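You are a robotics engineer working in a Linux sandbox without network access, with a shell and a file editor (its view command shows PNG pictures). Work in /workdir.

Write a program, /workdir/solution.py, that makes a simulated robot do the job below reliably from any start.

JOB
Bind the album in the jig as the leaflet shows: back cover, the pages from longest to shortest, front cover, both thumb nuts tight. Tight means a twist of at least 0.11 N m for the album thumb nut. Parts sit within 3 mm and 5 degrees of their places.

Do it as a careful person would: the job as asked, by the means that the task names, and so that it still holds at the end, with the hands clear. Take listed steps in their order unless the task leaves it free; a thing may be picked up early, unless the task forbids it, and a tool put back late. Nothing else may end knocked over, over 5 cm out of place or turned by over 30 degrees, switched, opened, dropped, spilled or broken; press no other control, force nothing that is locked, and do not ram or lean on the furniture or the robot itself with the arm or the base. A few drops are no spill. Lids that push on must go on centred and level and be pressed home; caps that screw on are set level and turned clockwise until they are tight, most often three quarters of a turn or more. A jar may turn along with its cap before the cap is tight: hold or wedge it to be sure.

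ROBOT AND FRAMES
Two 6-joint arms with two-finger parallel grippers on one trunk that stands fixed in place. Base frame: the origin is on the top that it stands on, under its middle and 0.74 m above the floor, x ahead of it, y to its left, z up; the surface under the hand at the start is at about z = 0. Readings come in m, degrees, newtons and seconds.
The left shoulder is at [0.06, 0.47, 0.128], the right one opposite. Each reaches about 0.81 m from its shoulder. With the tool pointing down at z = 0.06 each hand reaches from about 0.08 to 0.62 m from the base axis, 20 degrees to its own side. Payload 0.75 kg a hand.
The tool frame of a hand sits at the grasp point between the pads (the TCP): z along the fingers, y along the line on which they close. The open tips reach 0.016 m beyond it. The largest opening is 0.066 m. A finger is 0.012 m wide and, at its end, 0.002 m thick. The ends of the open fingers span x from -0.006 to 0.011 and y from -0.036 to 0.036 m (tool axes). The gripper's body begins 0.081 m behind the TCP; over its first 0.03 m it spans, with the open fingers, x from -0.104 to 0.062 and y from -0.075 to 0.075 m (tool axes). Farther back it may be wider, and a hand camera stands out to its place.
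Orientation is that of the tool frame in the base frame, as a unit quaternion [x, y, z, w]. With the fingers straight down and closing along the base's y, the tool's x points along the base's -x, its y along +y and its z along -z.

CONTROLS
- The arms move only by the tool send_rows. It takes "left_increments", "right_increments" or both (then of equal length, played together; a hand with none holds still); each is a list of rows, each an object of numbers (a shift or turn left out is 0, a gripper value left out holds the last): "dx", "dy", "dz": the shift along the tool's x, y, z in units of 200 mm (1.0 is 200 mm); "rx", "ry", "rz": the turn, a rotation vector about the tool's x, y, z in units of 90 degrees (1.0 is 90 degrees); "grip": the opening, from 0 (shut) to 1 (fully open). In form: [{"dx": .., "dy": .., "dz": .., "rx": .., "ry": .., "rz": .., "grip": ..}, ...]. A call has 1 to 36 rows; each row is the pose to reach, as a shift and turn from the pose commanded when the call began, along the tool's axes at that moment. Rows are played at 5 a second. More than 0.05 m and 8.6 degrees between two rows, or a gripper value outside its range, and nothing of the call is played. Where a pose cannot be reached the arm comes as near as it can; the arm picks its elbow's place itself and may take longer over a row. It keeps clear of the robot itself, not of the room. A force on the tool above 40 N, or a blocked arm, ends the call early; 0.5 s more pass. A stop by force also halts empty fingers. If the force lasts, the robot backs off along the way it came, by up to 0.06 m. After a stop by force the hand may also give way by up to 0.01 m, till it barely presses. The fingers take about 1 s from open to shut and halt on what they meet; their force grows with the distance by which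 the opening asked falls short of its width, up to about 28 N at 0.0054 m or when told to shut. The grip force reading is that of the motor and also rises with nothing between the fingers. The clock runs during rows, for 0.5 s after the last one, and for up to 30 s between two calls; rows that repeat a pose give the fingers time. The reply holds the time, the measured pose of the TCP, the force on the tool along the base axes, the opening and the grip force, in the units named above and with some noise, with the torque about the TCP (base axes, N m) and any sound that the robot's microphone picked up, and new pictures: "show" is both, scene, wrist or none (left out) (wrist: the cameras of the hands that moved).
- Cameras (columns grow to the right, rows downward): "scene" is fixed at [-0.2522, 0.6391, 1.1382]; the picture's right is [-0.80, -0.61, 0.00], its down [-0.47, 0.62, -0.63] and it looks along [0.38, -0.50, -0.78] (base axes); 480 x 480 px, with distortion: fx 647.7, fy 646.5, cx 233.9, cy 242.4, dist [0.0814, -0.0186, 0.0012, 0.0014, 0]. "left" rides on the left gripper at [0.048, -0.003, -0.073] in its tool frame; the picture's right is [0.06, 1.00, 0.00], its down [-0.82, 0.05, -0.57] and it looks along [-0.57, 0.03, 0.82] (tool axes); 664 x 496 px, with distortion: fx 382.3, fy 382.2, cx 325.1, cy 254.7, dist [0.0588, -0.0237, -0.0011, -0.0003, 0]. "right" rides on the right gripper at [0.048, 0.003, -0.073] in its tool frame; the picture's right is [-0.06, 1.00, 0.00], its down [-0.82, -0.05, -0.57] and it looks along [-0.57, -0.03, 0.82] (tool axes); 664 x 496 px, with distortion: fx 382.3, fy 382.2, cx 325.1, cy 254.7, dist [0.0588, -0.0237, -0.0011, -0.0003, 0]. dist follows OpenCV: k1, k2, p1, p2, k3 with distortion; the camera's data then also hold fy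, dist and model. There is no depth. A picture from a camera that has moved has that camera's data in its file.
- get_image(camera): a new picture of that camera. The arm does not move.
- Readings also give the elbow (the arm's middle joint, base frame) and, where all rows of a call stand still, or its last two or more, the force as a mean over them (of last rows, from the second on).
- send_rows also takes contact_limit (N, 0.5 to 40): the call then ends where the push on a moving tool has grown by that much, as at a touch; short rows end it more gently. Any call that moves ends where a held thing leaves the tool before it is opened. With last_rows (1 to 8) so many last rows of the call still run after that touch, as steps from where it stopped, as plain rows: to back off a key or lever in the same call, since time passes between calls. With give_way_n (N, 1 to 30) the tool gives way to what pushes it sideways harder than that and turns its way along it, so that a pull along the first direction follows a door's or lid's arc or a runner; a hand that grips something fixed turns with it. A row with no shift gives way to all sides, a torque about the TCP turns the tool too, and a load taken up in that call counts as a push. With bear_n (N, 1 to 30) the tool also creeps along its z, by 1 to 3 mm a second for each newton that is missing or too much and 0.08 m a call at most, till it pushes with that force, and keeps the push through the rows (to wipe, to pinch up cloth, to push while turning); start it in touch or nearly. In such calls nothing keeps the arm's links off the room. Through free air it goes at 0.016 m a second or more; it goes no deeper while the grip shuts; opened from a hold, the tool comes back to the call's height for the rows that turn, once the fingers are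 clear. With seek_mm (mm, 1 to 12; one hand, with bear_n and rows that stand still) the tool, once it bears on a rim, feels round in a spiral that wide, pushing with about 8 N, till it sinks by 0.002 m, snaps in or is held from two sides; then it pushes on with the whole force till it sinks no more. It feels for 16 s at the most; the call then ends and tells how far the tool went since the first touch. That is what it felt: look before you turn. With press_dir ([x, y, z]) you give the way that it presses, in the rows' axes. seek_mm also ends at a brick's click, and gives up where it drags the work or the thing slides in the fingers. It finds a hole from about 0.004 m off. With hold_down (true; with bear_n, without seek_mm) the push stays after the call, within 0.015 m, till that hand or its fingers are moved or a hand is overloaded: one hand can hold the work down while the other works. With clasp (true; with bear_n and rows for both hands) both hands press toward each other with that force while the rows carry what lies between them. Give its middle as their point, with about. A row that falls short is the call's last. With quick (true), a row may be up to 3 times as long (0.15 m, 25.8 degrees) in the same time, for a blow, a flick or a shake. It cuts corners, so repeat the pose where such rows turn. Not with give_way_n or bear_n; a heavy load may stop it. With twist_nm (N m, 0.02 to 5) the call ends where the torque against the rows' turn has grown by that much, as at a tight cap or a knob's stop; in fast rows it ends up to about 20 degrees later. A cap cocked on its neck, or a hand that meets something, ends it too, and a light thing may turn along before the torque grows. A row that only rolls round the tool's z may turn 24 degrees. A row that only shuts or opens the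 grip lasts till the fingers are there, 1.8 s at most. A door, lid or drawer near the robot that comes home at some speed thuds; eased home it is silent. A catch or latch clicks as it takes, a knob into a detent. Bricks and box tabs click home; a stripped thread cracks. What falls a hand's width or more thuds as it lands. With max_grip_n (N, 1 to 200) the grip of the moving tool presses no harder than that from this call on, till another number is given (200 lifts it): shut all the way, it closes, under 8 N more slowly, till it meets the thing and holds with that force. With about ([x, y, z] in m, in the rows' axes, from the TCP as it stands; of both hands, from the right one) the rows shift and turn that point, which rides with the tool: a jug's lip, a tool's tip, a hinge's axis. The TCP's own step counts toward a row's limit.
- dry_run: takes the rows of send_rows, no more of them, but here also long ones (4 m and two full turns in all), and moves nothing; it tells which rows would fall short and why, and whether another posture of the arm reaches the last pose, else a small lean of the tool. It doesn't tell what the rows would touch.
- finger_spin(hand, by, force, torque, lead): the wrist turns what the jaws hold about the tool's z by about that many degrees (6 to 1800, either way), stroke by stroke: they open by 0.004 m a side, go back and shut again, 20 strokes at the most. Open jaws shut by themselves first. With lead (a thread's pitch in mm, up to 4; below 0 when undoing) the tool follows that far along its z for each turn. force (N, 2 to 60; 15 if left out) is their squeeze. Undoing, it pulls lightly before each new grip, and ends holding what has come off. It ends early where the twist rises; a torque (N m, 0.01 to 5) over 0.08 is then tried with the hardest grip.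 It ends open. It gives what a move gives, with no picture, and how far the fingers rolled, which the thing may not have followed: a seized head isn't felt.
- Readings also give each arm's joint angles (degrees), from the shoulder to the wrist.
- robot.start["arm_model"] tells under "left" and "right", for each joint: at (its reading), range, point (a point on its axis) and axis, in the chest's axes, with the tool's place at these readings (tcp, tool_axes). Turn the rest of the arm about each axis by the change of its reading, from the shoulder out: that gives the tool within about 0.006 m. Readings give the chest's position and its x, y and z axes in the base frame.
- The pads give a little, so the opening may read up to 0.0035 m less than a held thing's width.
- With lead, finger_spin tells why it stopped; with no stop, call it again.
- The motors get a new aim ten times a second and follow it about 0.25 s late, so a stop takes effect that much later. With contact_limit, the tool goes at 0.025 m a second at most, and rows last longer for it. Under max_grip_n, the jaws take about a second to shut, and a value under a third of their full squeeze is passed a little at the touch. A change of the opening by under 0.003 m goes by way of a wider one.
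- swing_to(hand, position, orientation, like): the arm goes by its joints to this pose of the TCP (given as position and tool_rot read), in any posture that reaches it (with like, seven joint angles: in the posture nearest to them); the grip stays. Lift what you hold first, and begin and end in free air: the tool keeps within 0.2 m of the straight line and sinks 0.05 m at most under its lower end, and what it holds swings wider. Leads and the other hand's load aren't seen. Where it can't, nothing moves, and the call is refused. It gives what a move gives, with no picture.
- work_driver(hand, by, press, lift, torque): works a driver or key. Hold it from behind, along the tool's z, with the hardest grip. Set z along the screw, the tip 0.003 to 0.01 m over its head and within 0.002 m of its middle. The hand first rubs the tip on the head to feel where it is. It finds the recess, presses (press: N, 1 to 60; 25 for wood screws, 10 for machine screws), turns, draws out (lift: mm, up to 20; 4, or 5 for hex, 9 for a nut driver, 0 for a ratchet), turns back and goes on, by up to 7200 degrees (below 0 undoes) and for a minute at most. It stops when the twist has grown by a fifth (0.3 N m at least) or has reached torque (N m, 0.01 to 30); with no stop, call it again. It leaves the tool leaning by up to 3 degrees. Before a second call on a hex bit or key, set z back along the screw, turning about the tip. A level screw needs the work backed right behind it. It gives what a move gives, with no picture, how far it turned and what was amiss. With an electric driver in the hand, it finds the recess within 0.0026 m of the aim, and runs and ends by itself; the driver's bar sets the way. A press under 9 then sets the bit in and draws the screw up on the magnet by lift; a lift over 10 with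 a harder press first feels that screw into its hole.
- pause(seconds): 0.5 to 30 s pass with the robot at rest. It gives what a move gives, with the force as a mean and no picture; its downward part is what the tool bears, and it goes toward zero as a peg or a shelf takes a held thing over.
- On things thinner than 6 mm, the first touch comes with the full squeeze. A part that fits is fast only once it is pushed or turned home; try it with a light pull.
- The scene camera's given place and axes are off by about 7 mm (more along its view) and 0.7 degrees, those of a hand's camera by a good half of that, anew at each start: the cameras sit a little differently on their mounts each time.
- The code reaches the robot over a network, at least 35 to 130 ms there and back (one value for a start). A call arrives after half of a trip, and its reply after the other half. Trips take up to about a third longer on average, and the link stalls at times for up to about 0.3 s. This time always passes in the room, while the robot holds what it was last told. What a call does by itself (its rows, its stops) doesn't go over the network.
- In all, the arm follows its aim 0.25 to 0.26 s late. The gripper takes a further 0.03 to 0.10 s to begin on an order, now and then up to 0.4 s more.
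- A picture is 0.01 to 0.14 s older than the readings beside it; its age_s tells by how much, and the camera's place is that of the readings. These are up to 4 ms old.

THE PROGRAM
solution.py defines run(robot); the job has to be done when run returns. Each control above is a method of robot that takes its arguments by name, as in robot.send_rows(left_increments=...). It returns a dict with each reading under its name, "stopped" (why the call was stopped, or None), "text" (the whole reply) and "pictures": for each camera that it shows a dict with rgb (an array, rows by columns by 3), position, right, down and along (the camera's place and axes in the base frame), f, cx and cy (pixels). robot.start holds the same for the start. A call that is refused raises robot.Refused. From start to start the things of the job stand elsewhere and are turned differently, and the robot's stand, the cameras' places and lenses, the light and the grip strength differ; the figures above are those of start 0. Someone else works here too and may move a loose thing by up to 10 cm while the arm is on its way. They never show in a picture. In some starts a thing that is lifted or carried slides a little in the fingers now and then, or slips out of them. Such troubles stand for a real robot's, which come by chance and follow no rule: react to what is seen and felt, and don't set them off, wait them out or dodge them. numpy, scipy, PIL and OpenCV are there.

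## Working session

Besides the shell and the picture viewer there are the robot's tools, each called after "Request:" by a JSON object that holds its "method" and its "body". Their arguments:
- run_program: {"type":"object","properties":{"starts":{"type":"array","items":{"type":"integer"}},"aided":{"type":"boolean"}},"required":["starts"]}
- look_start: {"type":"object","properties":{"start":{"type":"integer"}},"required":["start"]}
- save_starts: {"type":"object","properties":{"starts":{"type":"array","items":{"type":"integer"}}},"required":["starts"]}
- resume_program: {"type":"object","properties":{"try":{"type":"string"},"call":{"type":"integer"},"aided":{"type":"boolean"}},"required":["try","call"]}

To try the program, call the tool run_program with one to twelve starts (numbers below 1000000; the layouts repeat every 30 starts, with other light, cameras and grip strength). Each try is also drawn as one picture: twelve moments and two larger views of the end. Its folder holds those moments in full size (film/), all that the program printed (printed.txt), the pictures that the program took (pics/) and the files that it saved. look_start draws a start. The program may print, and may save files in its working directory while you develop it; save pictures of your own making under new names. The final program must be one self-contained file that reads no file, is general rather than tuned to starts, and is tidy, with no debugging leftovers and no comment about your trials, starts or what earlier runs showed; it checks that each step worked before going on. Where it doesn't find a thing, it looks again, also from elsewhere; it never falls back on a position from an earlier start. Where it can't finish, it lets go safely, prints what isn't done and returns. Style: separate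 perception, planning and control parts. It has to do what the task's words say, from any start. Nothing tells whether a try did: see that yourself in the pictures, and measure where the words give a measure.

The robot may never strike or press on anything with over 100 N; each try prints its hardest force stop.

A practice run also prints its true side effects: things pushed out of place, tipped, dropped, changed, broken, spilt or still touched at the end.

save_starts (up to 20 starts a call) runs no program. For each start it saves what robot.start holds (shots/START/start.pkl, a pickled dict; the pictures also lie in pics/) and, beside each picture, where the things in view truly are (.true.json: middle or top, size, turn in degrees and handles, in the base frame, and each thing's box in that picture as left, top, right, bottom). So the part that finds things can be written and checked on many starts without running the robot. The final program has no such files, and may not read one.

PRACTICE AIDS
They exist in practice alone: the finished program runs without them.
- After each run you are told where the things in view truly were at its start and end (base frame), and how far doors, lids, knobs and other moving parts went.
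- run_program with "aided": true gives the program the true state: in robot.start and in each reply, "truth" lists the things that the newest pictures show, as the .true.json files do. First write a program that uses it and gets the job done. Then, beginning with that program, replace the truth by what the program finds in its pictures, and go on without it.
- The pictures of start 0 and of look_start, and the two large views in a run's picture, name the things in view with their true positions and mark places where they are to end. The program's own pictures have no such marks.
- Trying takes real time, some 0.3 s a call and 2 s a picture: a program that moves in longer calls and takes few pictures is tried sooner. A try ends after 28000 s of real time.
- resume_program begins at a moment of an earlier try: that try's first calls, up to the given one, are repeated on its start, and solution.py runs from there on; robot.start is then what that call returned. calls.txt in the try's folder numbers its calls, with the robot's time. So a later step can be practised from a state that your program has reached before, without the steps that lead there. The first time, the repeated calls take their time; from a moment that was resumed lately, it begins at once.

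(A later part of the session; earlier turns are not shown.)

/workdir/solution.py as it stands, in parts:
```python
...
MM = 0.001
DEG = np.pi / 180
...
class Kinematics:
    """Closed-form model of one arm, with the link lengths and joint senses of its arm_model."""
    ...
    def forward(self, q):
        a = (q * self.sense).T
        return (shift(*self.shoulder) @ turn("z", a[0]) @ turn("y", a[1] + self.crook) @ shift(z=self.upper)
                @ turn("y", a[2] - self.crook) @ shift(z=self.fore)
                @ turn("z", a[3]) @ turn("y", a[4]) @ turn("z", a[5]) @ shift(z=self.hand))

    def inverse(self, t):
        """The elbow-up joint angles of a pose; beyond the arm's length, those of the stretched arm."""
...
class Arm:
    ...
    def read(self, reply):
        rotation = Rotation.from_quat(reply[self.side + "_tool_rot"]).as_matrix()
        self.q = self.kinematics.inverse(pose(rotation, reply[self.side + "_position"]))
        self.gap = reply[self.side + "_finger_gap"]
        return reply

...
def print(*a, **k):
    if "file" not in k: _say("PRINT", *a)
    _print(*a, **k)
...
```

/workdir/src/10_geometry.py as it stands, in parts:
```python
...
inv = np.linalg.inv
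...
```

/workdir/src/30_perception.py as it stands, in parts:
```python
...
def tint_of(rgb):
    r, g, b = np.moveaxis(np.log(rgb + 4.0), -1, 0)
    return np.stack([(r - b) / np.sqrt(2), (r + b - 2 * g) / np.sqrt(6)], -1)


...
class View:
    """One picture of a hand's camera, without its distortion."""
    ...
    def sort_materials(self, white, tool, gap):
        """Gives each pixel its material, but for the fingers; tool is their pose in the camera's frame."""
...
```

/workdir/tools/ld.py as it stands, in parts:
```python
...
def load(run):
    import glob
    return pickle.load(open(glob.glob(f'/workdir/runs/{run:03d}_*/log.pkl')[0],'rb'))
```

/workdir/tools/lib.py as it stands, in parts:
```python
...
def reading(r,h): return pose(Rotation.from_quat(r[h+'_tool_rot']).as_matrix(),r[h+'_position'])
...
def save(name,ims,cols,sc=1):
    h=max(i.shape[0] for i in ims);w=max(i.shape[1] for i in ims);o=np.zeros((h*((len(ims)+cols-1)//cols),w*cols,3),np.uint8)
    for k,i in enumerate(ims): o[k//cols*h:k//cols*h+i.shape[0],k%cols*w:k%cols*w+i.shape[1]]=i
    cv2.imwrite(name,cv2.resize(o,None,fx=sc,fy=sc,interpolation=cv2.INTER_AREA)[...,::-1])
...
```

```bash
cd /workdir && cat tools/tau.py; sed -n '/^class Arm/,/^def run/p' runs/010_start19/solution.py; cat > tools/t8.py <<'E'
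exec(open('/workdir/tools/lib.py').read())
import sys
st=pickle.load(open('shots/19/start.pkl','rb'));K=Kinematics(st['arm_model']['right'],np.array(st['chest position']))
L=pickle.load(open(f'runs/{sys.argv[1]}/log.pkl','rb'))
print(type(L[0]),[type(x) for x in L[0]])
for e in L[int(sys.argv[2]):int(sys.argv[3])]:
    tag=[x for x in e if isinstance(x,str)];r=[x for x in e if isinstance(x,dict)][0];c=[x for x in e if isinstance(x,np.ndarray)][0]
    q=K.inverse(reading(r,'right'));E=K.forward(q)-K.forward(c)
    print(tag,'%.1f'%r['t'],(c-q)/DEG,q/DEG,E[:3,3]/MM)
print(r['right_tool_rot'],r['right_position'])
E
python3 tools/t8.py 009_start19 0 60
```

```text
exec(open('/workdir/src/10_geometry.py').read())
import pickle,sys
np.set_printoptions(linewidth=200,suppress=True,precision=2,floatmode='fixed',sign=' ')
L=pickle.load(open('/workdir/runs/009_start19/log.pkl','rb'))
d=pickle.load(open('/workdir/shots/19/start.pkl','rb'));h='right'
k=Kinematics(d['arm_model'][h],np.array(d['chest position']))
def jac(q):
    A=k.forward(q);J=[]
    for i in range(6):
        B=k.forward(q+1e-5*np.eye(6)[i]);J.append(np.r_[B[:3,3]-A[:3,3],Rotation.from_matrix(B[:3,:3]@A[:3,:3].T).as_rotvec()]/1e-5)
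    return np.array(J).T
E_=[];T=[]
for tag,t,c,q,r in L:
    E_.append((c-q)/DEG);T.append(-jac(q).T@np.r_[r[h+'_ft_force'],r[h+'_torque']])
E_=np.array(E_);T=np.array(T);R=[]
for j in range(6):
    p=np.polyfit(T[:,j],E_[:,j],1);R.append(E_[:,j]-np.polyval(p,T[:,j]));print(j,p,np.std(R[-1]),np.abs(T[:,j]).max())
R=np.array(R).T
for l,r,t in list(zip(L,R,T))[5:37]: print(l[0][:4],r,t)
class Arm:
    def __init__(s,robot,h):
        s.r=robot;s.h=h;s.k=Kinematics(robot.start['arm_model'][h],np.array(robot.start['chest position']))
        s.last=robot.start;s.log=[];s.c=s.q()
    def q(s):
        return s.k.inverse(pose(Rotation.from_quat(s.last[s.h+'_tool_rot']).as_matrix(),s.last[s.h+'_position']))
    def play(s,qs,tag=''):
        A=inv(s.k.forward(s.c));rows=[]
        for q in qs:
            v=unstep(A@s.k.forward(q))
            rows.append(dict(zip(['dx','dy','dz','rx','ry','rz'],map(float,np.r_[v[:3]/0.2,v[3:]/(np.pi/2)]))))
        s.last=s.r.send_rows(**{s.h+'_increments':rows}); s.c=qs[-1].copy(); s.note(tag)
    def note(s,tag): s.log.append((tag,s.last['t'],s.c.copy(),s.q(),s.last))
    def pause(s,t,tag=''): s.last=s.r.pause(seconds=t); s.note(tag)
    def go(s,T,tag=''):
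        A=s.k.forward(s.c);v=unstep(inv(A)@T)
        n=int(max(1,np.ceil(np.linalg.norm(v[:3])/0.04),np.ceil(np.linalg.norm(v[3:])/(8*DEG))))
        s.play([s.k.inverse(A@step(v*f)) for f in np.arange(1,n+1)/n],tag)
def run(robot):
<class 'tuple'> [<class 'str'>, <class 'float'>, <class 'numpy.ndarray'>, <class 'numpy.ndarray'>, <class 'dict'>]
['go'] 5.3 [-0.19 -0.52 -0.08  0.76 -0.12  0.15] [64.12 36.71 60.59 -0.76 83.41 35.14] [ 0.4 -1.3 -5.1]
['p'] 6.3 [-0.15 -0.55  0.06  0.77 -0.06  0.18] [64.08 36.74 60.45 -0.77 83.36 35.1 ] [ 1.1 -0.8 -4.7]
['p'] 7.4 [-0.14 -0.58  0.13  0.77 -0.1   0.19] [64.08 36.77 60.38 -0.77 83.4  35.1 ] [ 1.2 -0.7 -4.6]
['p'] 8.9 [-0.17 -0.55  0.08  0.86 -0.    0.15] [64.1  36.74 60.44 -0.86 83.3  35.14] [ 1.3 -0.6 -4.6]
['p'] 11.5 [-0.16 -0.62  0.19  0.86 -0.05  0.16] [64.09 36.81 60.32 -0.86 83.35 35.12] [ 1.5 -0.4 -4.6]
['p'] 16.0 [-0.18 -0.73  0.39  0.86 -0.14  0.03] [64.12 36.92 60.12 -0.86 83.44 35.26] [ 1.5  0.1 -4.6]
['p'] 24.6 [-0.16 -0.81  0.5   0.86 -0.16  0.05] [64.1  37.   60.02 -0.86 83.46 35.24] [ 1.8  0.3 -4.8]
['step'] 25.3 [ 0.06 -0.22 -0.4   1.04 -0.04  0.12] [65.87 38.41 58.92  0.96 85.33 37.17] [ 3.03 -3.49 -4.16]
['p'] 26.4 [ 0.03 -0.23 -0.36  1.04 -0.06  0.08] [65.91 38.42 58.88  0.96 85.36 37.21] [ 2.73 -3.29 -4.06]
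['p'] 27.4 [ 0.02 -0.26 -0.32  1.04 -0.08  0.07] [65.91 38.45 58.84  0.96 85.38 37.21] [ 2.73 -3.19 -4.06]
['p'] 28.9 [ 0.02 -0.31 -0.21  1.04 -0.14  0.07] [65.91 38.5  58.72  0.96 85.44 37.21] [ 2.83 -2.99 -3.96]
['p'] 31.5 [ 0.02 -0.27 -0.23  1.04 -0.17  0.07] [65.92 38.46 58.74  0.96 85.46 37.22] [ 2.73 -3.09 -3.66]
['p'] 36.0 [ 0.01 -0.35 -0.1   1.04 -0.21  0.06] [65.92 38.54 58.62  0.96 85.51 37.22] [ 2.83 -2.79 -3.76]
['step'] 36.8 [-0.12 -1.69  0.11  0.69  0.06 -0.62] [64.05 37.88 60.41 -0.69 83.23 35.9 ] [  1.   -0.9 -14.9]
['p'] 37.8 [-0.12 -1.6  -0.01  0.77  0.15 -0.63] [64.06 37.79 60.52 -0.77 83.14 35.92] [  1.2  -1.1 -14.6]
['p'] 38.8 [-0.12 -1.59  0.02  0.77  0.12 -0.63] [64.06 37.78 60.5  -0.77 83.17 35.92] [  1.2  -1.1 -14.4]
['p'] 40.4 [-0.1  -1.6   0.08  0.78  0.07 -0.61] [64.04 37.79 60.43 -0.78 83.22 35.9 ] [  1.4  -1.1 -14.2]
['p'] 42.9 [-0.09 -1.55  0.06  0.78  0.04 -0.6 ] [64.03 37.73 60.46 -0.78 83.26 35.89] [  1.4  -1.3 -13.8]
['p'] 47.5 [-0.03 -1.4  -0.06  0.7   0.1  -0.42] [63.97 37.59 60.58 -0.7  83.19 35.71] [  1.6  -1.6 -13.1]
['ramp'] 48.2 [ 0.12 -1.15 -0.34  0.99  0.4  -0.25] [64.01 37.54 60.66 -0.79 83.1  35.74] [  3.75  -2.62 -12.22]
['ramp'] 48.9 [ 0.19 -1.03 -0.4   0.94  0.48 -0.15] [64.14 37.61 60.51 -0.54 83.22 35.84] [  4.22  -2.73 -11.43]
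['ramp'] 49.7 [ 0.15 -0.75 -0.33  1.01 -0.06 -0.06] [64.39 37.54 60.25 -0.41 83.96 35.95] [ 3.48 -3.93 -8.55]
['ramp'] 50.4 [ 0.01 -0.54 -0.41  1.29  0.08 -0.21] [64.73 37.53 60.12 -0.49 84.02 36.3 ] [ 3.36 -3.52 -7.07]
['ramp'] 51.2 [ 0.17 -0.42 -0.07  0.93 -0.05  0.02] [64.76 37.6  59.59  0.07 84.35 36.27] [ 4.04 -2.7  -4.2 ]
['ramp'] 51.9 [ 0.05 -0.46  0.05  1.18 -0.18  0.11] [65.09 37.84 59.26  0.02 84.68 36.37] [ 3.83 -2.56 -3.93]
['ramp'] 52.7 [ 0.18 -0.41 -0.06  1.11 -0.14  0.17] [65.15 38.   59.17  0.29 84.84 36.52] [ 4.62 -3.21 -4.06]
['ramp'] 53.4 [ 0.01 -0.73  0.43  0.91 -0.51 -0.01] [65.13 38.12 58.88  0.29 85.01 36.5 ] [ 2.73 -1.76 -4.43]
['ramp'] 54.1 [-0.16 -0.85  0.52  0.91 -0.37 -0.09] [65.1  38.04 58.99  0.09 84.67 36.38] [ 1.64 -0.4  -5.1 ]
['ramp'] 55.1 [-0.21 -1.16  0.76  0.96 -0.45 -0.28] [64.94 38.15 58.96 -0.16 84.54 36.36] [ 1.66  0.18 -6.67]
['ramp'] 55.8 [-0.28 -1.28  0.75  0.86 -0.44 -0.36] [64.82 38.07 59.16 -0.26 84.34 36.25] [ 0.68  0.57 -7.85]
['ramp'] 56.6 [-0.32 -1.59  0.75  0.75 -0.26 -0.52] [64.66 38.18 59.36 -0.35 83.96 36.21] [  0.22   1.27 -10.63]
['ramp'] 57.3 [-0.18 -1.62  0.61  0.48 -0.2  -0.49] [64.32 38.01 59.7  -0.28 83.7  35.98] [  0.35   0.78 -11.62]
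['ramp'] 58.1 [-0.26 -1.7   0.62  0.7  -0.28 -0.62] [64.19 37.89 59.89 -0.7  83.58 35.9 ] [  0.3   0.5 -12.3]
['ramp'] 58.8 [-0.05 -1.63  0.38  0.51 -0.31 -0.44] [63.79 37.62 60.34 -0.71 83.4  35.53] [  0.95  -0.96 -12.89]
['ramp'] 59.5 [-0.29 -1.71  0.51  0.9  -0.37 -0.5 ] [63.82 37.5  60.4  -1.3  83.26 35.38] [  0.41  -0.32 -12.88]
['dither'] 62.7 [-0.16 -0.74 -0.43  1.11  0.04 -0.23] [65.1  37.93 59.94 -0.11 84.25 36.51] [ 1.24 -2.9  -9.  ]
['p'] 65.2 [-0.14 -0.71 -0.4   1.04  0.06 -0.19] [65.07 37.89 59.91 -0.04 84.23 36.48] [ 1.34 -2.7  -8.5 ]
['dither'] 68.4 [-0.05 -1.15  0.73  0.89 -0.63 -0.2 ] [63.98 37.34 59.78 -0.89 83.92 35.48] [ 2.5 -1.  -6.7]
['p'] 70.9 [-0.04 -1.02  0.53  0.91 -0.4  -0.19] [63.98 37.21 59.98 -0.91 83.7  35.48] [ 2.6 -1.  -6.5]
['dither'] 74.1 [ 0.01 -0.98 -0.39  0.67  0.33 -0.31] [64.23 37.47 60.6  -0.37 83.27 35.9 ] [  1.68  -1.98 -10.92]
['p'] 76.6 [ 0.01 -1.02 -0.24  0.67  0.22 -0.31] [64.23 37.51 60.45 -0.37 83.37 35.9 ] [  1.78  -1.78 -10.52]
['dither'] 79.8 [-0.21 -0.65 -0.06  0.92 -0.15 -0.14] [64.25 36.94 60.48 -0.82 83.55 35.52] [ 0.63 -1.56 -6.21]
['p'] 82.3 [-0.2  -0.66 -0.04  0.92 -0.16 -0.13] [64.24 36.95 60.46 -0.82 83.56 35.51] [ 0.73 -1.56 -6.21]
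['fastdither'] 85.5 [-0.04 -0.79  0.42  1.02 -0.1  -0.09] [64.98 37.98 59.09 -0.02 84.39 36.38] [ 3.24 -0.5  -5.1 ]
['p'] 88.1 [-0.01 -0.83  0.45  0.93 -0.16 -0.05] [64.95 38.02 59.07  0.07 84.46 36.34] [ 3.14 -0.6  -5.3 ]
['fastdither'] 91.3 [ 0.04 -1.04 -0.41  0.96  0.15 -0.25] [63.9  37.23 60.92 -0.96 83.14 35.53] [  2.5  -3.2 -11.6]
['p'] 93.9 [ 0.04 -1.06 -0.27  0.96  0.03 -0.24] [63.89 37.24 60.79 -0.96 83.27 35.53] [  2.6  -3.1 -11. ]
['fastdither'] 97.0 [ 0.03 -0.68  0.08  0.79 -0.03 -0.07] [64.2  37.17 60.14 -0.49 83.63 35.66] [ 2.68 -1.48 -5.82]
['p'] 99.6 [ 0.02 -0.67  0.06  0.79 -0.02 -0.08] [64.21 37.16 60.15 -0.49 83.62 35.67] [ 2.58 -1.48 -5.82]
['fastdither'] 102.7 [-0.02 -0.9  -0.39  1.05  0.09 -0.3 ] [64.05 37.19 60.81 -0.95 83.3  35.69] [  2.33  -3.16 -10.21]
['p'] 105.3 [-0.03 -0.99 -0.16  1.05 -0.05 -0.31] [64.06 37.27 60.58 -0.95 83.45 35.69] [ 2.43 -2.76 -9.81]
[-0.246, 0.969, -0.014, -0.001] [0.2913, -0.0022, 0.0898]
```

```bash
cd /workdir && python3 tools/t8.py 010_start19 0 130 | cut -c1-150
```

```text
<class 'tuple'> [<class 'str'>, <class 'float'>, <class 'numpy.ndarray'>, <class 'numpy.ndarray'>, <class 'dict'>]
['go'] 5.4 [-0.17 -0.64  0.17  0.76 -0.25  0.13] [64.1  36.28 55.55 -0.76 88.88 35.16] [ 0.9 -0.7 -4.9]
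['down'] 6.1 [-0.17 -0.65  0.81  0.8  -0.38  0.12] [64.1  36.33 55.62 -0.8  88.28 35.17] [ 1.8  0.9 -1.7]
['down'] 6.9 [-0.17 -0.71  0.76  0.78 -0.44  0.11] [64.1  36.44 56.35 -0.78 87.6  35.18] [ 1.6  0.6 -2.5]
['down'] 7.6 [-0.16 -0.61  0.58  0.78 -0.36  0.11] [64.09 36.39 57.2  -0.78 86.8  35.18] [ 1.5  0.2 -2.5]
['down'] 8.4 [-0.15 -0.59  0.84  0.78 -0.64  0.11] [64.08 36.44 57.58 -0.78 86.37 35.18] [ 1.6  0.2 -1. ]
['down'] 9.1 [-0.17 -0.44  0.53  0.8  -0.32  0.08] [64.1  36.37 58.51 -0.8  85.35 35.2 ] [ 1.5  0.2 -1.2]
['down'] 9.9 [-0.12 -0.45  0.9   0.72 -0.59  0.13] [64.05 36.48 58.74 -0.72 84.92 35.15] [1.9 0.6 0.6]
['down'] 10.6 [-0.17 -0.6   1.22  0.81 -0.69  0.06] [64.11 36.73 59.01 -0.81 84.33 35.23] [2.1 1.5 0.9]
['down'] 11.6 [-0.14 -0.43  0.83  0.74 -0.38  0.09] [64.07 36.68 59.97 -0.74 83.33 35.19] [2.  1.1 0.4]
['down'] 12.3 [-0.13 -0.58  1.12  0.81 -0.6   0.08] [64.07 36.95 60.23 -0.81 82.88 35.21] [2.4 1.3 0.5]
['down'] 13.1 [-0.12 -0.6   1.25  0.82 -0.71  0.09] [64.05 37.11 60.63 -0.82 82.33 35.2 ] [2.6 1.4 1. ]
['down'] 13.8 [-0.12 -0.57  1.33  0.74 -0.74  0.09] [64.05 37.23 61.06 -0.74 81.69 35.2 ] [2.5 1.8 1.7]
['down'] 14.6 [-0.14 -0.49  1.01  0.82 -0.59  0.04] [64.08 37.3  61.88 -0.82 80.89 35.25] [2.2 1.1 0.8]
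['j0'] 15.3 [-0.05 -0.52  1.01  0.73 -0.63 -0.01] [64.04 37.33 61.88 -0.73 80.93 35.3 ] [2.61 0.7  0.5 ]
['j0'] 16.1 [ 0.02 -0.57  0.93  0.72 -0.66  0.01] [64.02 37.38 61.96 -0.72 80.96 35.28] [ 2.92 -0.   -0.4 ]
['j0'] 16.9 [ 0.06 -0.56  0.83  0.73 -0.41 -0.  ] [64.02 37.37 62.06 -0.73 80.71 35.29] [ 3.53  0.2  -0.8 ]
['j0'] 17.6 [ 0.12 -0.54  0.77  0.73 -0.36  0.  ] [64.02 37.36 62.12 -0.73 80.66 35.29] [ 3.94 -0.1  -1.  ]
['j0'] 18.4 [ 0.1  -0.48  0.22  0.79 -0.13  0.03] [64.08 37.29 62.67 -0.79 80.43 35.25] [ 3.35 -1.5  -3.2 ]
['j0'] 19.1 [ 0.22 -0.54  0.22  0.7  -0.14  0.11] [64.02 37.35 62.67 -0.7  80.44 35.18] [ 3.96 -1.9  -3.8 ]
['j0'] 19.9 [ 0.23 -0.51  0.11  0.79  0.01  0.06] [64.06 37.33 62.78 -0.79 80.29 35.23] [ 4.38 -2.   -4.1 ]
['j0'] 20.6 [ 0.27 -0.51  0.08  0.79  0.04  0.05] [64.07 37.32 62.81 -0.79 80.26 35.24] [ 4.69 -2.19 -4.2 ]
['j0'] 21.3 [ 0.32 -0.51  0.08  0.79  0.04  0.05] [64.07 37.32 62.81 -0.79 80.26 35.24] [ 5.1  -2.39 -4.2 ]
['j0'] 22.1 [ 0.27 -0.56  0.09  0.7   0.   -0.03] [64.16 37.37 62.8  -0.7  80.3  35.32] [ 4.41 -2.19 -4.6 ]
['j0'] 22.8 [ 0.15 -0.57  0.14  0.76 -0.28 -0.22] [64.34 37.39 62.75 -0.76 80.58 35.5 ] [ 3.22 -2.49 -4.5 ]
['j0'] 23.6 [ 0.2  -0.57  0.14  0.76 -0.28 -0.22] [64.34 37.39 62.75 -0.76 80.58 35.5 ] [ 3.63 -2.68 -4.5 ]
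['j0'] 24.4 [ 0.14 -0.56  0.12  0.76 -0.27 -0.23] [64.35 37.38 62.77 -0.76 80.57 35.51] [ 3.12 -2.49 -4.5 ]
['j0'] 25.2 [ 0.09 -0.56  0.12  0.76 -0.27 -0.23] [64.35 37.38 62.77 -0.76 80.57 35.51] [ 2.71 -2.29 -4.5 ]
['j0'] 25.9 [ 0.04 -0.56  0.12  0.76 -0.27 -0.23] [64.35 37.38 62.77 -0.76 80.57 35.51] [ 2.3  -2.09 -4.5 ]
['j0'] 26.7 [-0.02 -0.59  0.16  0.76 -0.29 -0.23] [64.35 37.4  62.73 -0.76 80.59 35.52] [ 1.89 -1.79 -4.5 ]
['j0'] 27.4 [-0.07 -0.59  0.16  0.76 -0.29 -0.23] [64.35 37.4  62.73 -0.76 80.59 35.52] [ 1.48 -1.6  -4.5 ]
['j0'] 28.2 [-0.12 -0.59  0.15  0.76 -0.27 -0.23] [64.35 37.4  62.74 -0.76 80.57 35.52] [ 1.06 -1.4  -4.6 ]
['j0'] 28.9 [-0.17 -0.59  0.15  0.76 -0.27 -0.23] [64.35 37.4  62.74 -0.76 80.57 35.52] [ 0.65 -1.2  -4.6 ]
['j0'] 29.7 [-0.22 -0.56  0.09  0.76 -0.25 -0.24] [64.36 37.37 62.8  -0.76 80.55 35.52] [ 0.14 -1.1  -4.6 ]
['j0'] 30.5 [-0.25 -0.56  0.09  0.76 -0.25 -0.21] [64.33 37.37 62.8  -0.76 80.55 35.5 ] [-0.07 -1.   -4.6 ]
['j0'] 31.2 [-0.28 -0.63  0.22  0.76 -0.3  -0.19] [64.31 37.44 62.67 -0.76 80.6  35.48] [-0.18 -0.6  -4.6 ]
['j0'] 31.9 [-0.31 -0.62  0.2   0.76 -0.3  -0.18] [64.3  37.43 62.69 -0.76 80.59 35.46] [-0.49 -0.5  -4.6 ]
['j0'] 32.7 [-0.25 -0.58  0.11  0.76 -0.24 -0.21] [64.19 37.39 62.78 -0.76 80.54 35.5 ] [-0.1 -0.9 -4.7]
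['j4'] 33.5 [-0.26 -0.6   0.14  0.84 -0.26 -0.23] [64.19 37.41 62.75 -0.84 80.64 35.51] [ 0.12 -0.95 -4.7 ]
['j4'] 34.2 [-0.25 -0.57  0.13  0.84 -0.2  -0.22] [64.19 37.38 62.76 -0.84 80.66 35.51] [ 0.25 -0.8  -4.5 ]
['j4'] 34.9 [-0.25 -0.6   0.18  0.84 -0.14 -0.22] [64.18 37.41 62.71 -0.84 80.68 35.5 ] [ 0.47 -0.45 -4.5 ]
['j4'] 35.7 [-0.22 -0.62  0.14  0.83 -0.16 -0.15] [64.15 37.43 62.75 -0.83 80.78 35.44] [ 0.59 -0.8  -4.9 ]
['j4'] 36.4 [-0.22 -0.65  0.26  0.8  -0.49 -0.14] [64.15 37.47 62.63 -0.8  81.19 35.43] [ 0.21 -1.35 -4.6 ]
['j4'] 37.2 [-0.19 -0.58  0.13  0.72 -0.27 -0.24] [64.12 37.39 62.76 -0.72 81.04 35.53] [ 0.34 -1.1  -4.61]
['j4'] 37.9 [-0.18 -0.59  0.16  0.72 -0.21 -0.23] [64.11 37.4  62.73 -0.72 81.07 35.52] [ 0.56 -0.85 -4.51]
['j4'] 38.7 [-0.17 -0.57  0.12  0.81 -0.04 -0.24] [64.11 37.38 62.76 -0.81 80.98 35.53] [ 1.08 -0.6  -4.51]
['j4'] 39.4 [-0.16 -0.57  0.07  0.81  0.1  -0.23] [64.09 37.38 62.82 -0.81 80.92 35.52] [ 1.3  -0.45 -4.82]
['j4'] 40.2 [-0.1  -0.65  0.24  0.7  -0.31 -0.14] [64.03 37.46 62.65 -0.7  81.41 35.43] [ 1.13 -1.19 -4.62]
['j4'] 40.9 [-0.1  -0.65  0.24  0.7  -0.23 -0.14] [64.03 37.46 62.65 -0.7  81.41 35.43] [ 1.25 -0.94 -4.62]
['j4'] 41.6 [-0.09 -0.66  0.24  0.7  -0.14 -0.14] [64.02 37.47 62.64 -0.7  81.4  35.42] [ 1.47 -0.69 -4.73]
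['j4'] 42.4 [-0.09 -0.66  0.24  0.7  -0.22 -0.14] [64.02 37.47 62.64 -0.7  81.4  35.42] [ 1.35 -0.94 -4.72]
['j4'] 43.1 [-0.08 -0.67  0.26  0.7  -0.31 -0.13] [64.01 37.48 62.63 -0.7  81.41 35.41] [ 1.33 -1.19 -4.72]
['j4'] 43.9 [-0.08 -0.69  0.3   0.7  -0.41 -0.13] [64.01 37.5  62.59 -0.7  81.43 35.42] [ 1.2  -1.35 -4.72]
['j4'] 44.6 [-0.1  -0.64  0.22  0.78 -0.39 -0.17] [64.04 37.45 62.67 -0.78 81.33 35.45] [ 1.18 -1.6  -4.61]
['j4'] 45.4 [-0.08 -0.69  0.32  0.96 -0.37 -0.17] [64.01 37.51 62.57 -0.96 81.23 35.46] [ 2.16 -1.55 -4.61]
['j4'] 46.1 [-0.08 -0.7   0.31  0.96 -0.43 -0.17] [64.01 37.51 62.58 -0.96 81.21 35.46] [ 2.04 -1.8  -4.71]
['j4'] 46.9 [-0.08 -0.72  0.35  0.96 -0.53 -0.18] [64.02 37.53 62.54 -0.96 81.23 35.46] [ 1.91 -1.95 -4.7 ]
['j4'] 47.6 [-0.09 -0.58  0.11  0.98 -0.34 -0.19] [64.02 37.4  62.78 -0.98 80.96 35.47] [ 1.79 -2.2  -4.7 ]
['j4'] 48.4 [-0.09 -0.64  0.21  0.98 -0.47 -0.18] [64.02 37.45 62.68 -0.98 81.   35.47] [ 1.77 -2.25 -4.7 ]
['j4'] 49.1 [-0.05 -0.7   0.17  0.68 -0.1  -0.1 ] [63.98 37.51 62.72 -0.68 80.55 35.38] [ 1.65 -1.   -5.5 ]
['j4'] 49.9 [-0.04 -0.75  0.27  0.68 -0.22 -0.21] [63.98 37.57 62.62 -0.68 80.6  35.49] [ 1.62 -1.05 -5.5 ]
['j4'] 50.6 [-0.06 -0.68  0.13  0.93 -0.18 -0.16] [64.   37.49 62.76 -0.93 80.48 35.44] [ 2.1 -1.7 -5.5]
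['j3'] 51.4 [-0.05 -0.69  0.15  1.01 -0.19 -0.15] [63.99 37.5  62.74 -0.93 80.48 35.43] [ 2.45 -1.82 -5.5 ]
['j3'] 52.1 [-0.05 -0.77  0.3   1.   -0.33 -0.24] [63.98 37.59 62.59 -0.84 80.62 35.52] [ 2.49 -1.74 -5.5 ]
['j3'] 52.8 [-0.05 -0.77  0.3   1.08 -0.33 -0.24] [63.98 37.59 62.59 -0.84 80.62 35.52] [ 2.74 -1.86 -5.5 ]
['j3'] 53.6 [-0.05 -0.74  0.24  1.16 -0.3  -0.24] [63.99 37.56 62.64 -0.84 80.6  35.53] [ 2.89 -2.08 -5.5 ]
['j3'] 54.3 [-0.05 -0.74  0.24  1.24 -0.3  -0.24] [63.99 37.56 62.64 -0.84 80.6  35.53] [ 3.13 -2.2  -5.5 ]
['j3'] 55.1 [-0.05 -0.67  0.13  1.32 -0.26 -0.24] [63.98 37.48 62.76 -0.84 80.56 35.53] [ 3.28 -2.63 -5.41]
['j3'] 55.8 [-0.05 -0.69  0.16  1.4  -0.28 -0.24] [63.99 37.5  62.73 -0.84 80.58 35.53] [ 3.53 -2.65 -5.41]
['j3'] 56.6 [-0.1  -0.69  0.19  1.05 -0.51 -0.21] [64.03 37.5  62.7  -0.41 80.81 35.5 ] [ 1.77 -2.57 -5.31]
['j3'] 57.3 [-0.06 -0.66  0.13  0.97 -0.47 -0.26] [63.99 37.47 62.76 -0.25 80.77 35.54] [ 1.82 -2.69 -5.32]
['j3'] 58.1 [-0.06 -0.68  0.18  1.05 -0.5  -0.26] [63.99 37.49 62.71 -0.25 80.8  35.55] [ 2.07 -2.71 -5.22]
['j3'] 58.8 [-0.05 -0.69  0.2   1.13 -0.51 -0.25] [63.98 37.5  62.69 -0.25 80.81 35.54] [ 2.41 -2.83 -5.22]
['j3'] 59.6 [-0.03 -0.63  0.03  0.92  0.11 -0.18] [63.97 37.44 62.86  0.04 80.18 35.47] [ 2.56 -1.25 -5.63]
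['j3'] 60.3 [-0.03 -0.64  0.02  0.84  0.13 -0.18] [63.97 37.45 62.87  0.04 80.17 35.47] [ 2.31 -1.13 -5.72]
['j3'] 61.0 [-0.03 -0.64  0.02  0.76  0.13 -0.18] [63.97 37.45 62.87  0.04 80.17 35.47] [ 2.07 -1.01 -5.72]
['j3'] 61.8 [-0.03 -0.61 -0.02  0.68  0.15 -0.18] [63.96 37.43 62.91  0.04 80.15 35.47] [ 1.82 -0.99 -5.72]
['j3'] 62.7 [-0.01 -0.67  0.06  1.06 -0.24 -0.13] [63.95 37.48 62.83 -0.42 80.53 35.42] [ 2.67 -2.57 -5.81]
['j3'] 63.5 [-0.02 -0.72  0.15  0.9  -0.35 -0.12] [63.95 37.53 62.74 -0.34 80.65 35.41] [ 2.13 -2.35 -5.81]
['j3'] 64.2 [-0.02 -0.72  0.15  0.82 -0.35 -0.12] [63.95 37.53 62.74 -0.34 80.65 35.41] [ 1.88 -2.23 -5.81]
['j3'] 65.0 [-0.01 -0.67  0.06  0.91 -0.16 -0.15] [63.95 37.48 62.83 -0.51 80.46 35.44] [ 2.33 -2.1  -5.8 ]
['j3'] 65.8 [-0.   -0.68  0.08  0.83 -0.17 -0.14] [63.94 37.5  62.81 -0.51 80.47 35.43] [ 2.19 -1.98 -5.8 ]
['j3'] 66.5 [ 0.   -0.66  0.04  0.75 -0.16 -0.13] [63.93 37.47 62.85 -0.51 80.45 35.42] [ 1.94 -1.96 -5.8 ]
['j3'] 67.3 [ 0.   -0.66  0.04  0.67 -0.16 -0.13] [63.93 37.47 62.85 -0.51 80.45 35.42] [ 1.69 -1.84 -5.8 ]
['j3'] 68.0 [ 0.   -0.66  0.04  0.59 -0.16 -0.13] [63.93 37.47 62.85 -0.51 80.45 35.42] [ 1.45 -1.72 -5.8 ]
['j3'] 68.7 [ 0.   -0.66  0.04  0.68 -0.17 -0.16] [63.93 37.47 62.85 -0.68 80.47 35.45] [ 1.7 -1.9 -5.8]
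['same'] 69.5 [-0.02 -0.61 -0.05  0.77 -0.05 -0.2 ] [63.95 37.42 62.94 -0.77 80.35 35.49] [ 1.8 -1.9 -5.8]
['same'] 70.2 [-0.02 -0.61 -0.04  0.77 -0.07 -0.2 ] [63.95 37.42 62.93 -0.77 80.37 35.49] [ 1.8 -1.9 -5.7]
['same'] 71.0 [-0.02 -0.61 -0.04  0.77 -0.07 -0.2 ] [63.95 37.42 62.93 -0.77 80.37 35.49] [ 1.8 -1.9 -5.7]
['same'] 71.7 [-0.02 -0.61 -0.04  0.77 -0.07 -0.2 ] [63.95 37.42 62.93 -0.77 80.37 35.49] [ 1.8 -1.9 -5.7]
['go'] 73.0 [-0.2  -1.59  0.72  0.77  0.15 -0.7 ] [58.06 14.19 91.72 -0.77 74.81 29.92] [ 3.1  2.8 -7.9]
['down'] 73.8 [-0.19 -1.14  0.22  0.77  0.2  -0.68] [58.05 13.94 92.72 -0.77 74.06 29.89] [ 1.9  0.8 -7.1]
['down'] 74.5 [-0.18 -0.85  0.02  0.77  0.27 -0.67] [58.04 13.86 93.41 -0.77 73.28 29.88] [ 1.6  0.1 -6. ]
['down'] 75.3 [-0.21 -0.62 -0.07  0.86  0.38 -0.74] [58.07 13.85 93.99 -0.86 72.47 29.95] [ 1.6 -0.  -4.8]
['down'] 76.0 [-0.14 -0.38 -0.09  0.69  0.32 -0.62] [58.   13.84 94.48 -0.69 71.83 29.83] [ 1.4 -0.2 -3.2]
['down'] 76.8 [-0.18 -0.16 -0.02  0.77  0.27 -0.69] [58.03 13.85 94.87 -0.77 71.19 29.9 ] [ 1.5 -0.  -1.2]
['down'] 77.5 [-0.18  0.05 -0.05  0.77  0.26 -0.59] [58.04 13.89 95.36 -0.77 70.5  29.8 ] [ 1.4 -0.1  0.1]
['down'] 78.2 [-0.21  0.09  0.27  0.85  0.14 -0.66] [58.07 14.1  95.48 -0.85 69.92 29.87] [2.1 1.  2. ]
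['down'] 79.0 [-0.21  0.2   0.31  0.86 -0.01 -0.67] [58.07 14.25 95.86 -0.86 69.39 29.88] [2.  0.8 3. ]
['down'] 79.7 [-0.22  0.15  0.32  0.86  0.03 -0.69] [58.08 14.56 96.28 -0.86 68.66 29.9 ] [2.  1.  2.7]
['down'] 80.5 [-0.22  0.21  0.26  0.86  0.03 -0.7 ] [58.08 14.79 96.75 -0.86 67.97 29.91] [1.9 0.8 2.8]
['down'] 81.2 [-0.2   0.37 -0.12  0.87  0.41 -0.69] [58.06 14.91 97.53 -0.87 66.89 29.91] [1.7 0.2 2.1]
['down'] 81.9 [-0.22  0.28  0.4   0.87 -0.18 -0.72] [58.08 15.29 97.4  -0.87 66.81 29.93] [2.  0.9 4. ]
['j0'] 82.7 [-0.16  0.28  0.36  0.87 -0.14 -0.71] [58.07 15.29 97.44 -0.87 66.77 29.92] [2.31 0.61 3.8 ]
['j0'] 83.4 [-0.11  0.29  0.31  0.87 -0.1  -0.71] [58.07 15.28 97.49 -0.87 66.72 29.93] [2.51 0.32 3.6 ]
['j0'] 84.2 [-0.04  0.16  0.19  0.87  0.15 -0.69] [58.05 15.41 97.61 -0.87 66.47 29.91] [3.02 0.13 2.1 ]
['j0'] 84.9 [ 0.06  0.01  0.27  0.79  0.14 -0.61] [58.   15.56 97.53 -0.79 66.49 29.82] [3.52 0.13 1.4 ]
['j0'] 85.7 [ 0.1  -0.03  0.31  0.88  0.06 -0.65] [58.01 15.6  97.49 -0.88 66.57 29.86] [ 4.03 -0.26  1.3 ]
['j0'] 86.4 [ 0.13 -0.02  0.27  0.88  0.09 -0.56] [58.03 15.59 97.53 -0.88 66.54 29.77] [ 4.14 -0.45  1.2 ]
['j0'] 87.1 [ 0.16 -0.01  0.24  0.88  0.11 -0.59] [58.05 15.58 97.56 -0.88 66.51 29.8 ] [ 4.24 -0.64  1.1 ]
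['j0'] 87.9 [ 0.19 -0.06  0.29  0.88 -0.05 -0.61] [58.07 15.63 97.51 -0.88 66.68 29.82] [ 4.25 -1.03  1.  ]
['j0'] 88.6 [ 0.13  0.04  0.12  0.88  0.01 -0.61] [58.18 15.53 97.68 -0.88 66.61 29.82] [ 3.56 -1.32  0.9 ]
['j0'] 89.3 [ 0.05  0.03  0.16  0.88 -0.02 -0.62] [58.31 15.55 97.64 -0.88 66.64 29.83] [ 3.16 -0.91  1.  ]
['j0'] 90.1 [ 0.05  0.02  0.17  0.88 -0.02 -0.65] [58.36 15.55 97.63 -0.88 66.64 29.86] [ 3.17 -0.89  1.  ]
['j0'] 90.8 [ 0.09  0.03  0.14  0.88  0.   -0.66] [58.37 15.55 97.66 -0.88 66.62 29.87] [ 3.38 -1.08  0.9 ]
['j0'] 91.6 [ 0.04  0.03  0.14  0.88  0.   -0.66] [58.37 15.55 97.66 -0.88 66.62 29.87] [ 3.07 -0.89  0.9 ]
['j0'] 92.3 [-0.02  0.03  0.12  0.88  0.03 -0.67] [58.38 15.55 97.68 -0.88 66.6  29.88] [ 2.66 -0.71  0.8 ]
['j0'] 93.1 [-0.09 -0.02  0.03  0.88  0.17 -0.68] [58.4  15.6  97.77 -0.88 66.46 29.9 ] [ 2.26 -0.52  0.  ]
['j0'] 93.8 [-0.18 -0.01  0.01  0.97  0.09 -0.76] [58.44 15.58 97.79 -0.97 66.53 29.97] [ 1.75 -0.63  0.  ]
['j0'] 94.6 [-0.22 -0.   -0.02  0.97  0.12 -0.75] [58.43 15.58 97.82 -0.97 66.51 29.97] [ 1.44 -0.54 -0.1 ]
['j0'] 95.3 [-0.23 -0.05  0.05  0.88  0.01 -0.68] [58.39 15.62 97.75 -0.88 66.61 29.89] [ 1.14 -0.35 -0.1 ]
['j0'] 96.0 [-0.32 -0.01 -0.03  0.97  0.14 -0.75] [58.43 15.58 97.83 -0.97 66.49 29.97] [ 0.83 -0.16 -0.2 ]
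['j0'] 96.8 [-0.33 -0.06  0.04  0.88  0.03 -0.68] [58.39 15.63 97.76 -0.88 66.6  29.89] [ 0.52  0.03 -0.2 ]
['j0'] 97.5 [-0.38 -0.07  0.03  0.88  0.05 -0.68] [58.39 15.64 97.77 -0.88 66.58 29.89] [ 0.22  0.23 -0.3 ]
['j0'] 98.3 [-0.39 -0.04 -0.01  0.88  0.06 -0.64] [58.35 15.61 97.81 -0.88 66.57 29.85] [ 0.11  0.12 -0.3 ]
['j0'] 99.0 [-0.44 -0.04 -0.01  0.88  0.06 -0.64] [58.35 15.61 97.81 -0.88 66.57 29.85] [-0.19  0.31 -0.3 ]
['j0'] 99.8 [-0.51 -0.03 -0.04  0.97  0.17 -0.69] [58.37 15.6  97.84 -0.97 66.46 29.9 ] [-0.3  0.6 -0.4]
['same'] 100.5 [-0.51 -0.04 -0.05  0.97  0.18 -0.69] [58.37 15.61 97.85 -0.97 66.44 29.9 ] [-0.3  0.6 -0.5]
['same'] 101.2 [-0.51 -0.02 -0.1   0.97  0.21 -0.7 ] [58.37 15.6  97.9  -0.97 66.41 29.91] [-0.4  0.5 -0.6]
['same'] 102.2 [-0.47 -0.06 -0.05  0.88  0.13 -0.62] [58.33 15.64 97.85 -0.88 66.49 29.83] [-0.4  0.4 -0.7]
['same'] 102.9 [-0.45 -0.07 -0.07  0.88  0.15 -0.6 ] [58.31 15.64 97.87 -0.88 66.47 29.81] [-0.3  0.3 -0.8]
[-0.249, 0.968, -0.005, 0.005] [0.2797, -0.1197, 0.0812]
```

```bash
cd /workdir && cat > tools/t9.py <<'E'
exec(open('/workdir/tools/lib.py').read())
import sys
R='runs/012_start19'
D=pickle.load(open(R+'/dbg.pkl','rb'))
files=sorted(f for f in glob.glob(R+'/pics/*.png') if not f.split('/')[-1].startswith('000'))
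def load(n):
    f=files[n-1]; j=json.load(open(f[:-3]+'json')); j['rgb']=cv2.imread(f)[...,::-1].copy(); j.setdefault('f',j.get('fx'))
    v=View(j); _,side,q,gap,white,mount=[s for s in D['shots'] if s[0]==n][0]; v.sort_materials(white,inv(mount),gap); return v
if __name__=='__main__':
    ims=[]
    for n in (17,21,24,28,31,35,38,42,45,49,52,56):
        ims.append(load(n).rgb.astype(np.uint8))
    save('view/m.png',ims,4,0.7)
E
python3 tools/t9.py
```

```text
(no output)
```

View /workdir/view/m.png

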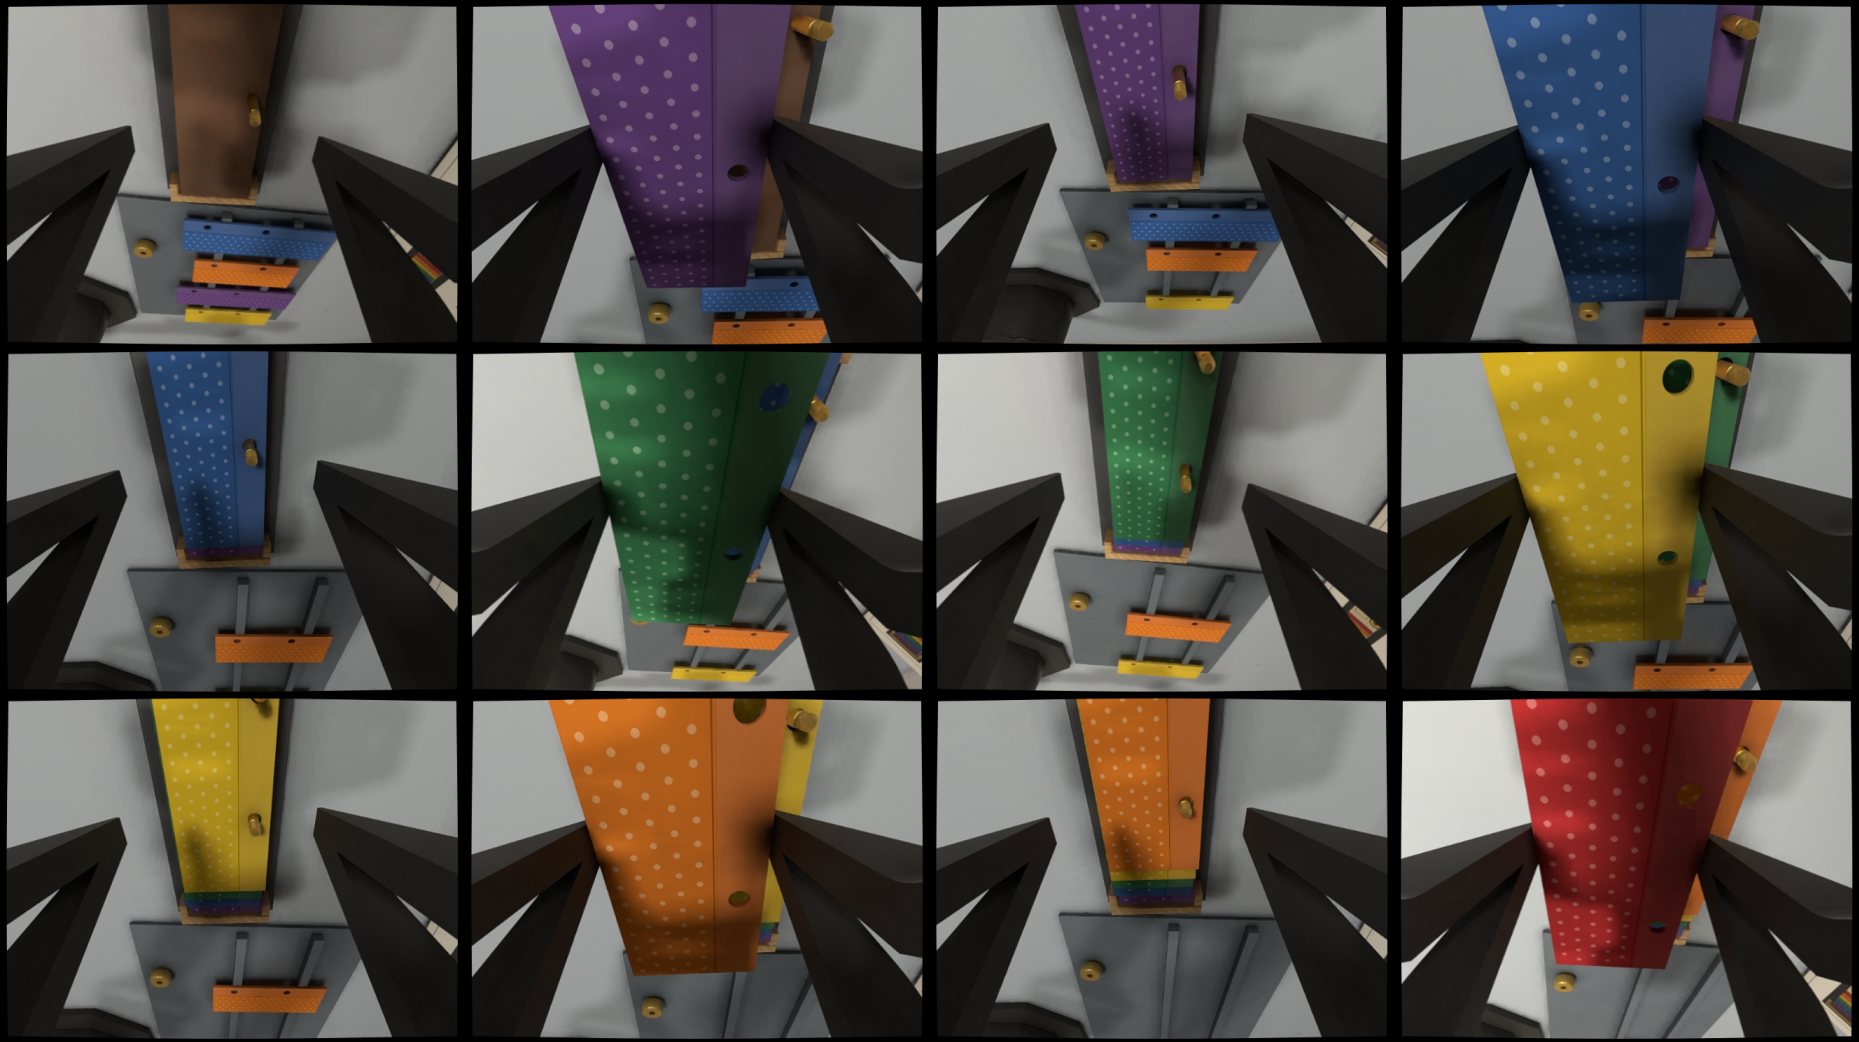

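```bash
cd /workdir && cat > tools/t10.py <<'E'
__name__='x';exec(open('/workdir/tools/t9.py').read())
P={17:(254,110),21:(812,28),24:(1180,82),28:(1742,27),31:(251,453),35:(819,409),38:(1186,478),42:(1732,373),45:(255,824),49:(803,720),52:(1186,806),56:(1745,759)}
ims=[];ims2=[]
for n,(x,y) in P.items():
    v=load(n);x=int(x/0.7%664);y=int(y/0.7%496);y=max(y,36)
    c=v.rgb[y-36:y+36,x-36:x+36];ims.append(cv2.resize(c.astype(np.uint8),None,fx=4,fy=4,interpolation=cv2.INTER_CUBIC))
    t=tint_of(cv2.GaussianBlur(c,(0,0),0.7));g=np.hypot(*[np.linalg.norm(np.gradient(t*(1,1.5),axis=a),axis=-1) for a in(0,1)])
    ims2.append(cv2.resize(np.repeat(np.clip(g*1500,0,255).astype(np.uint8)[...,None],3,-1),None,fx=4,fy=4,interpolation=cv2.INTER_CUBIC))
save('view/m.png',ims[:6]+ims2[:6]+ims[6:]+ims2[6:],6,0.9)
E
python3 tools/t10.py
```

```text
(no output)
```

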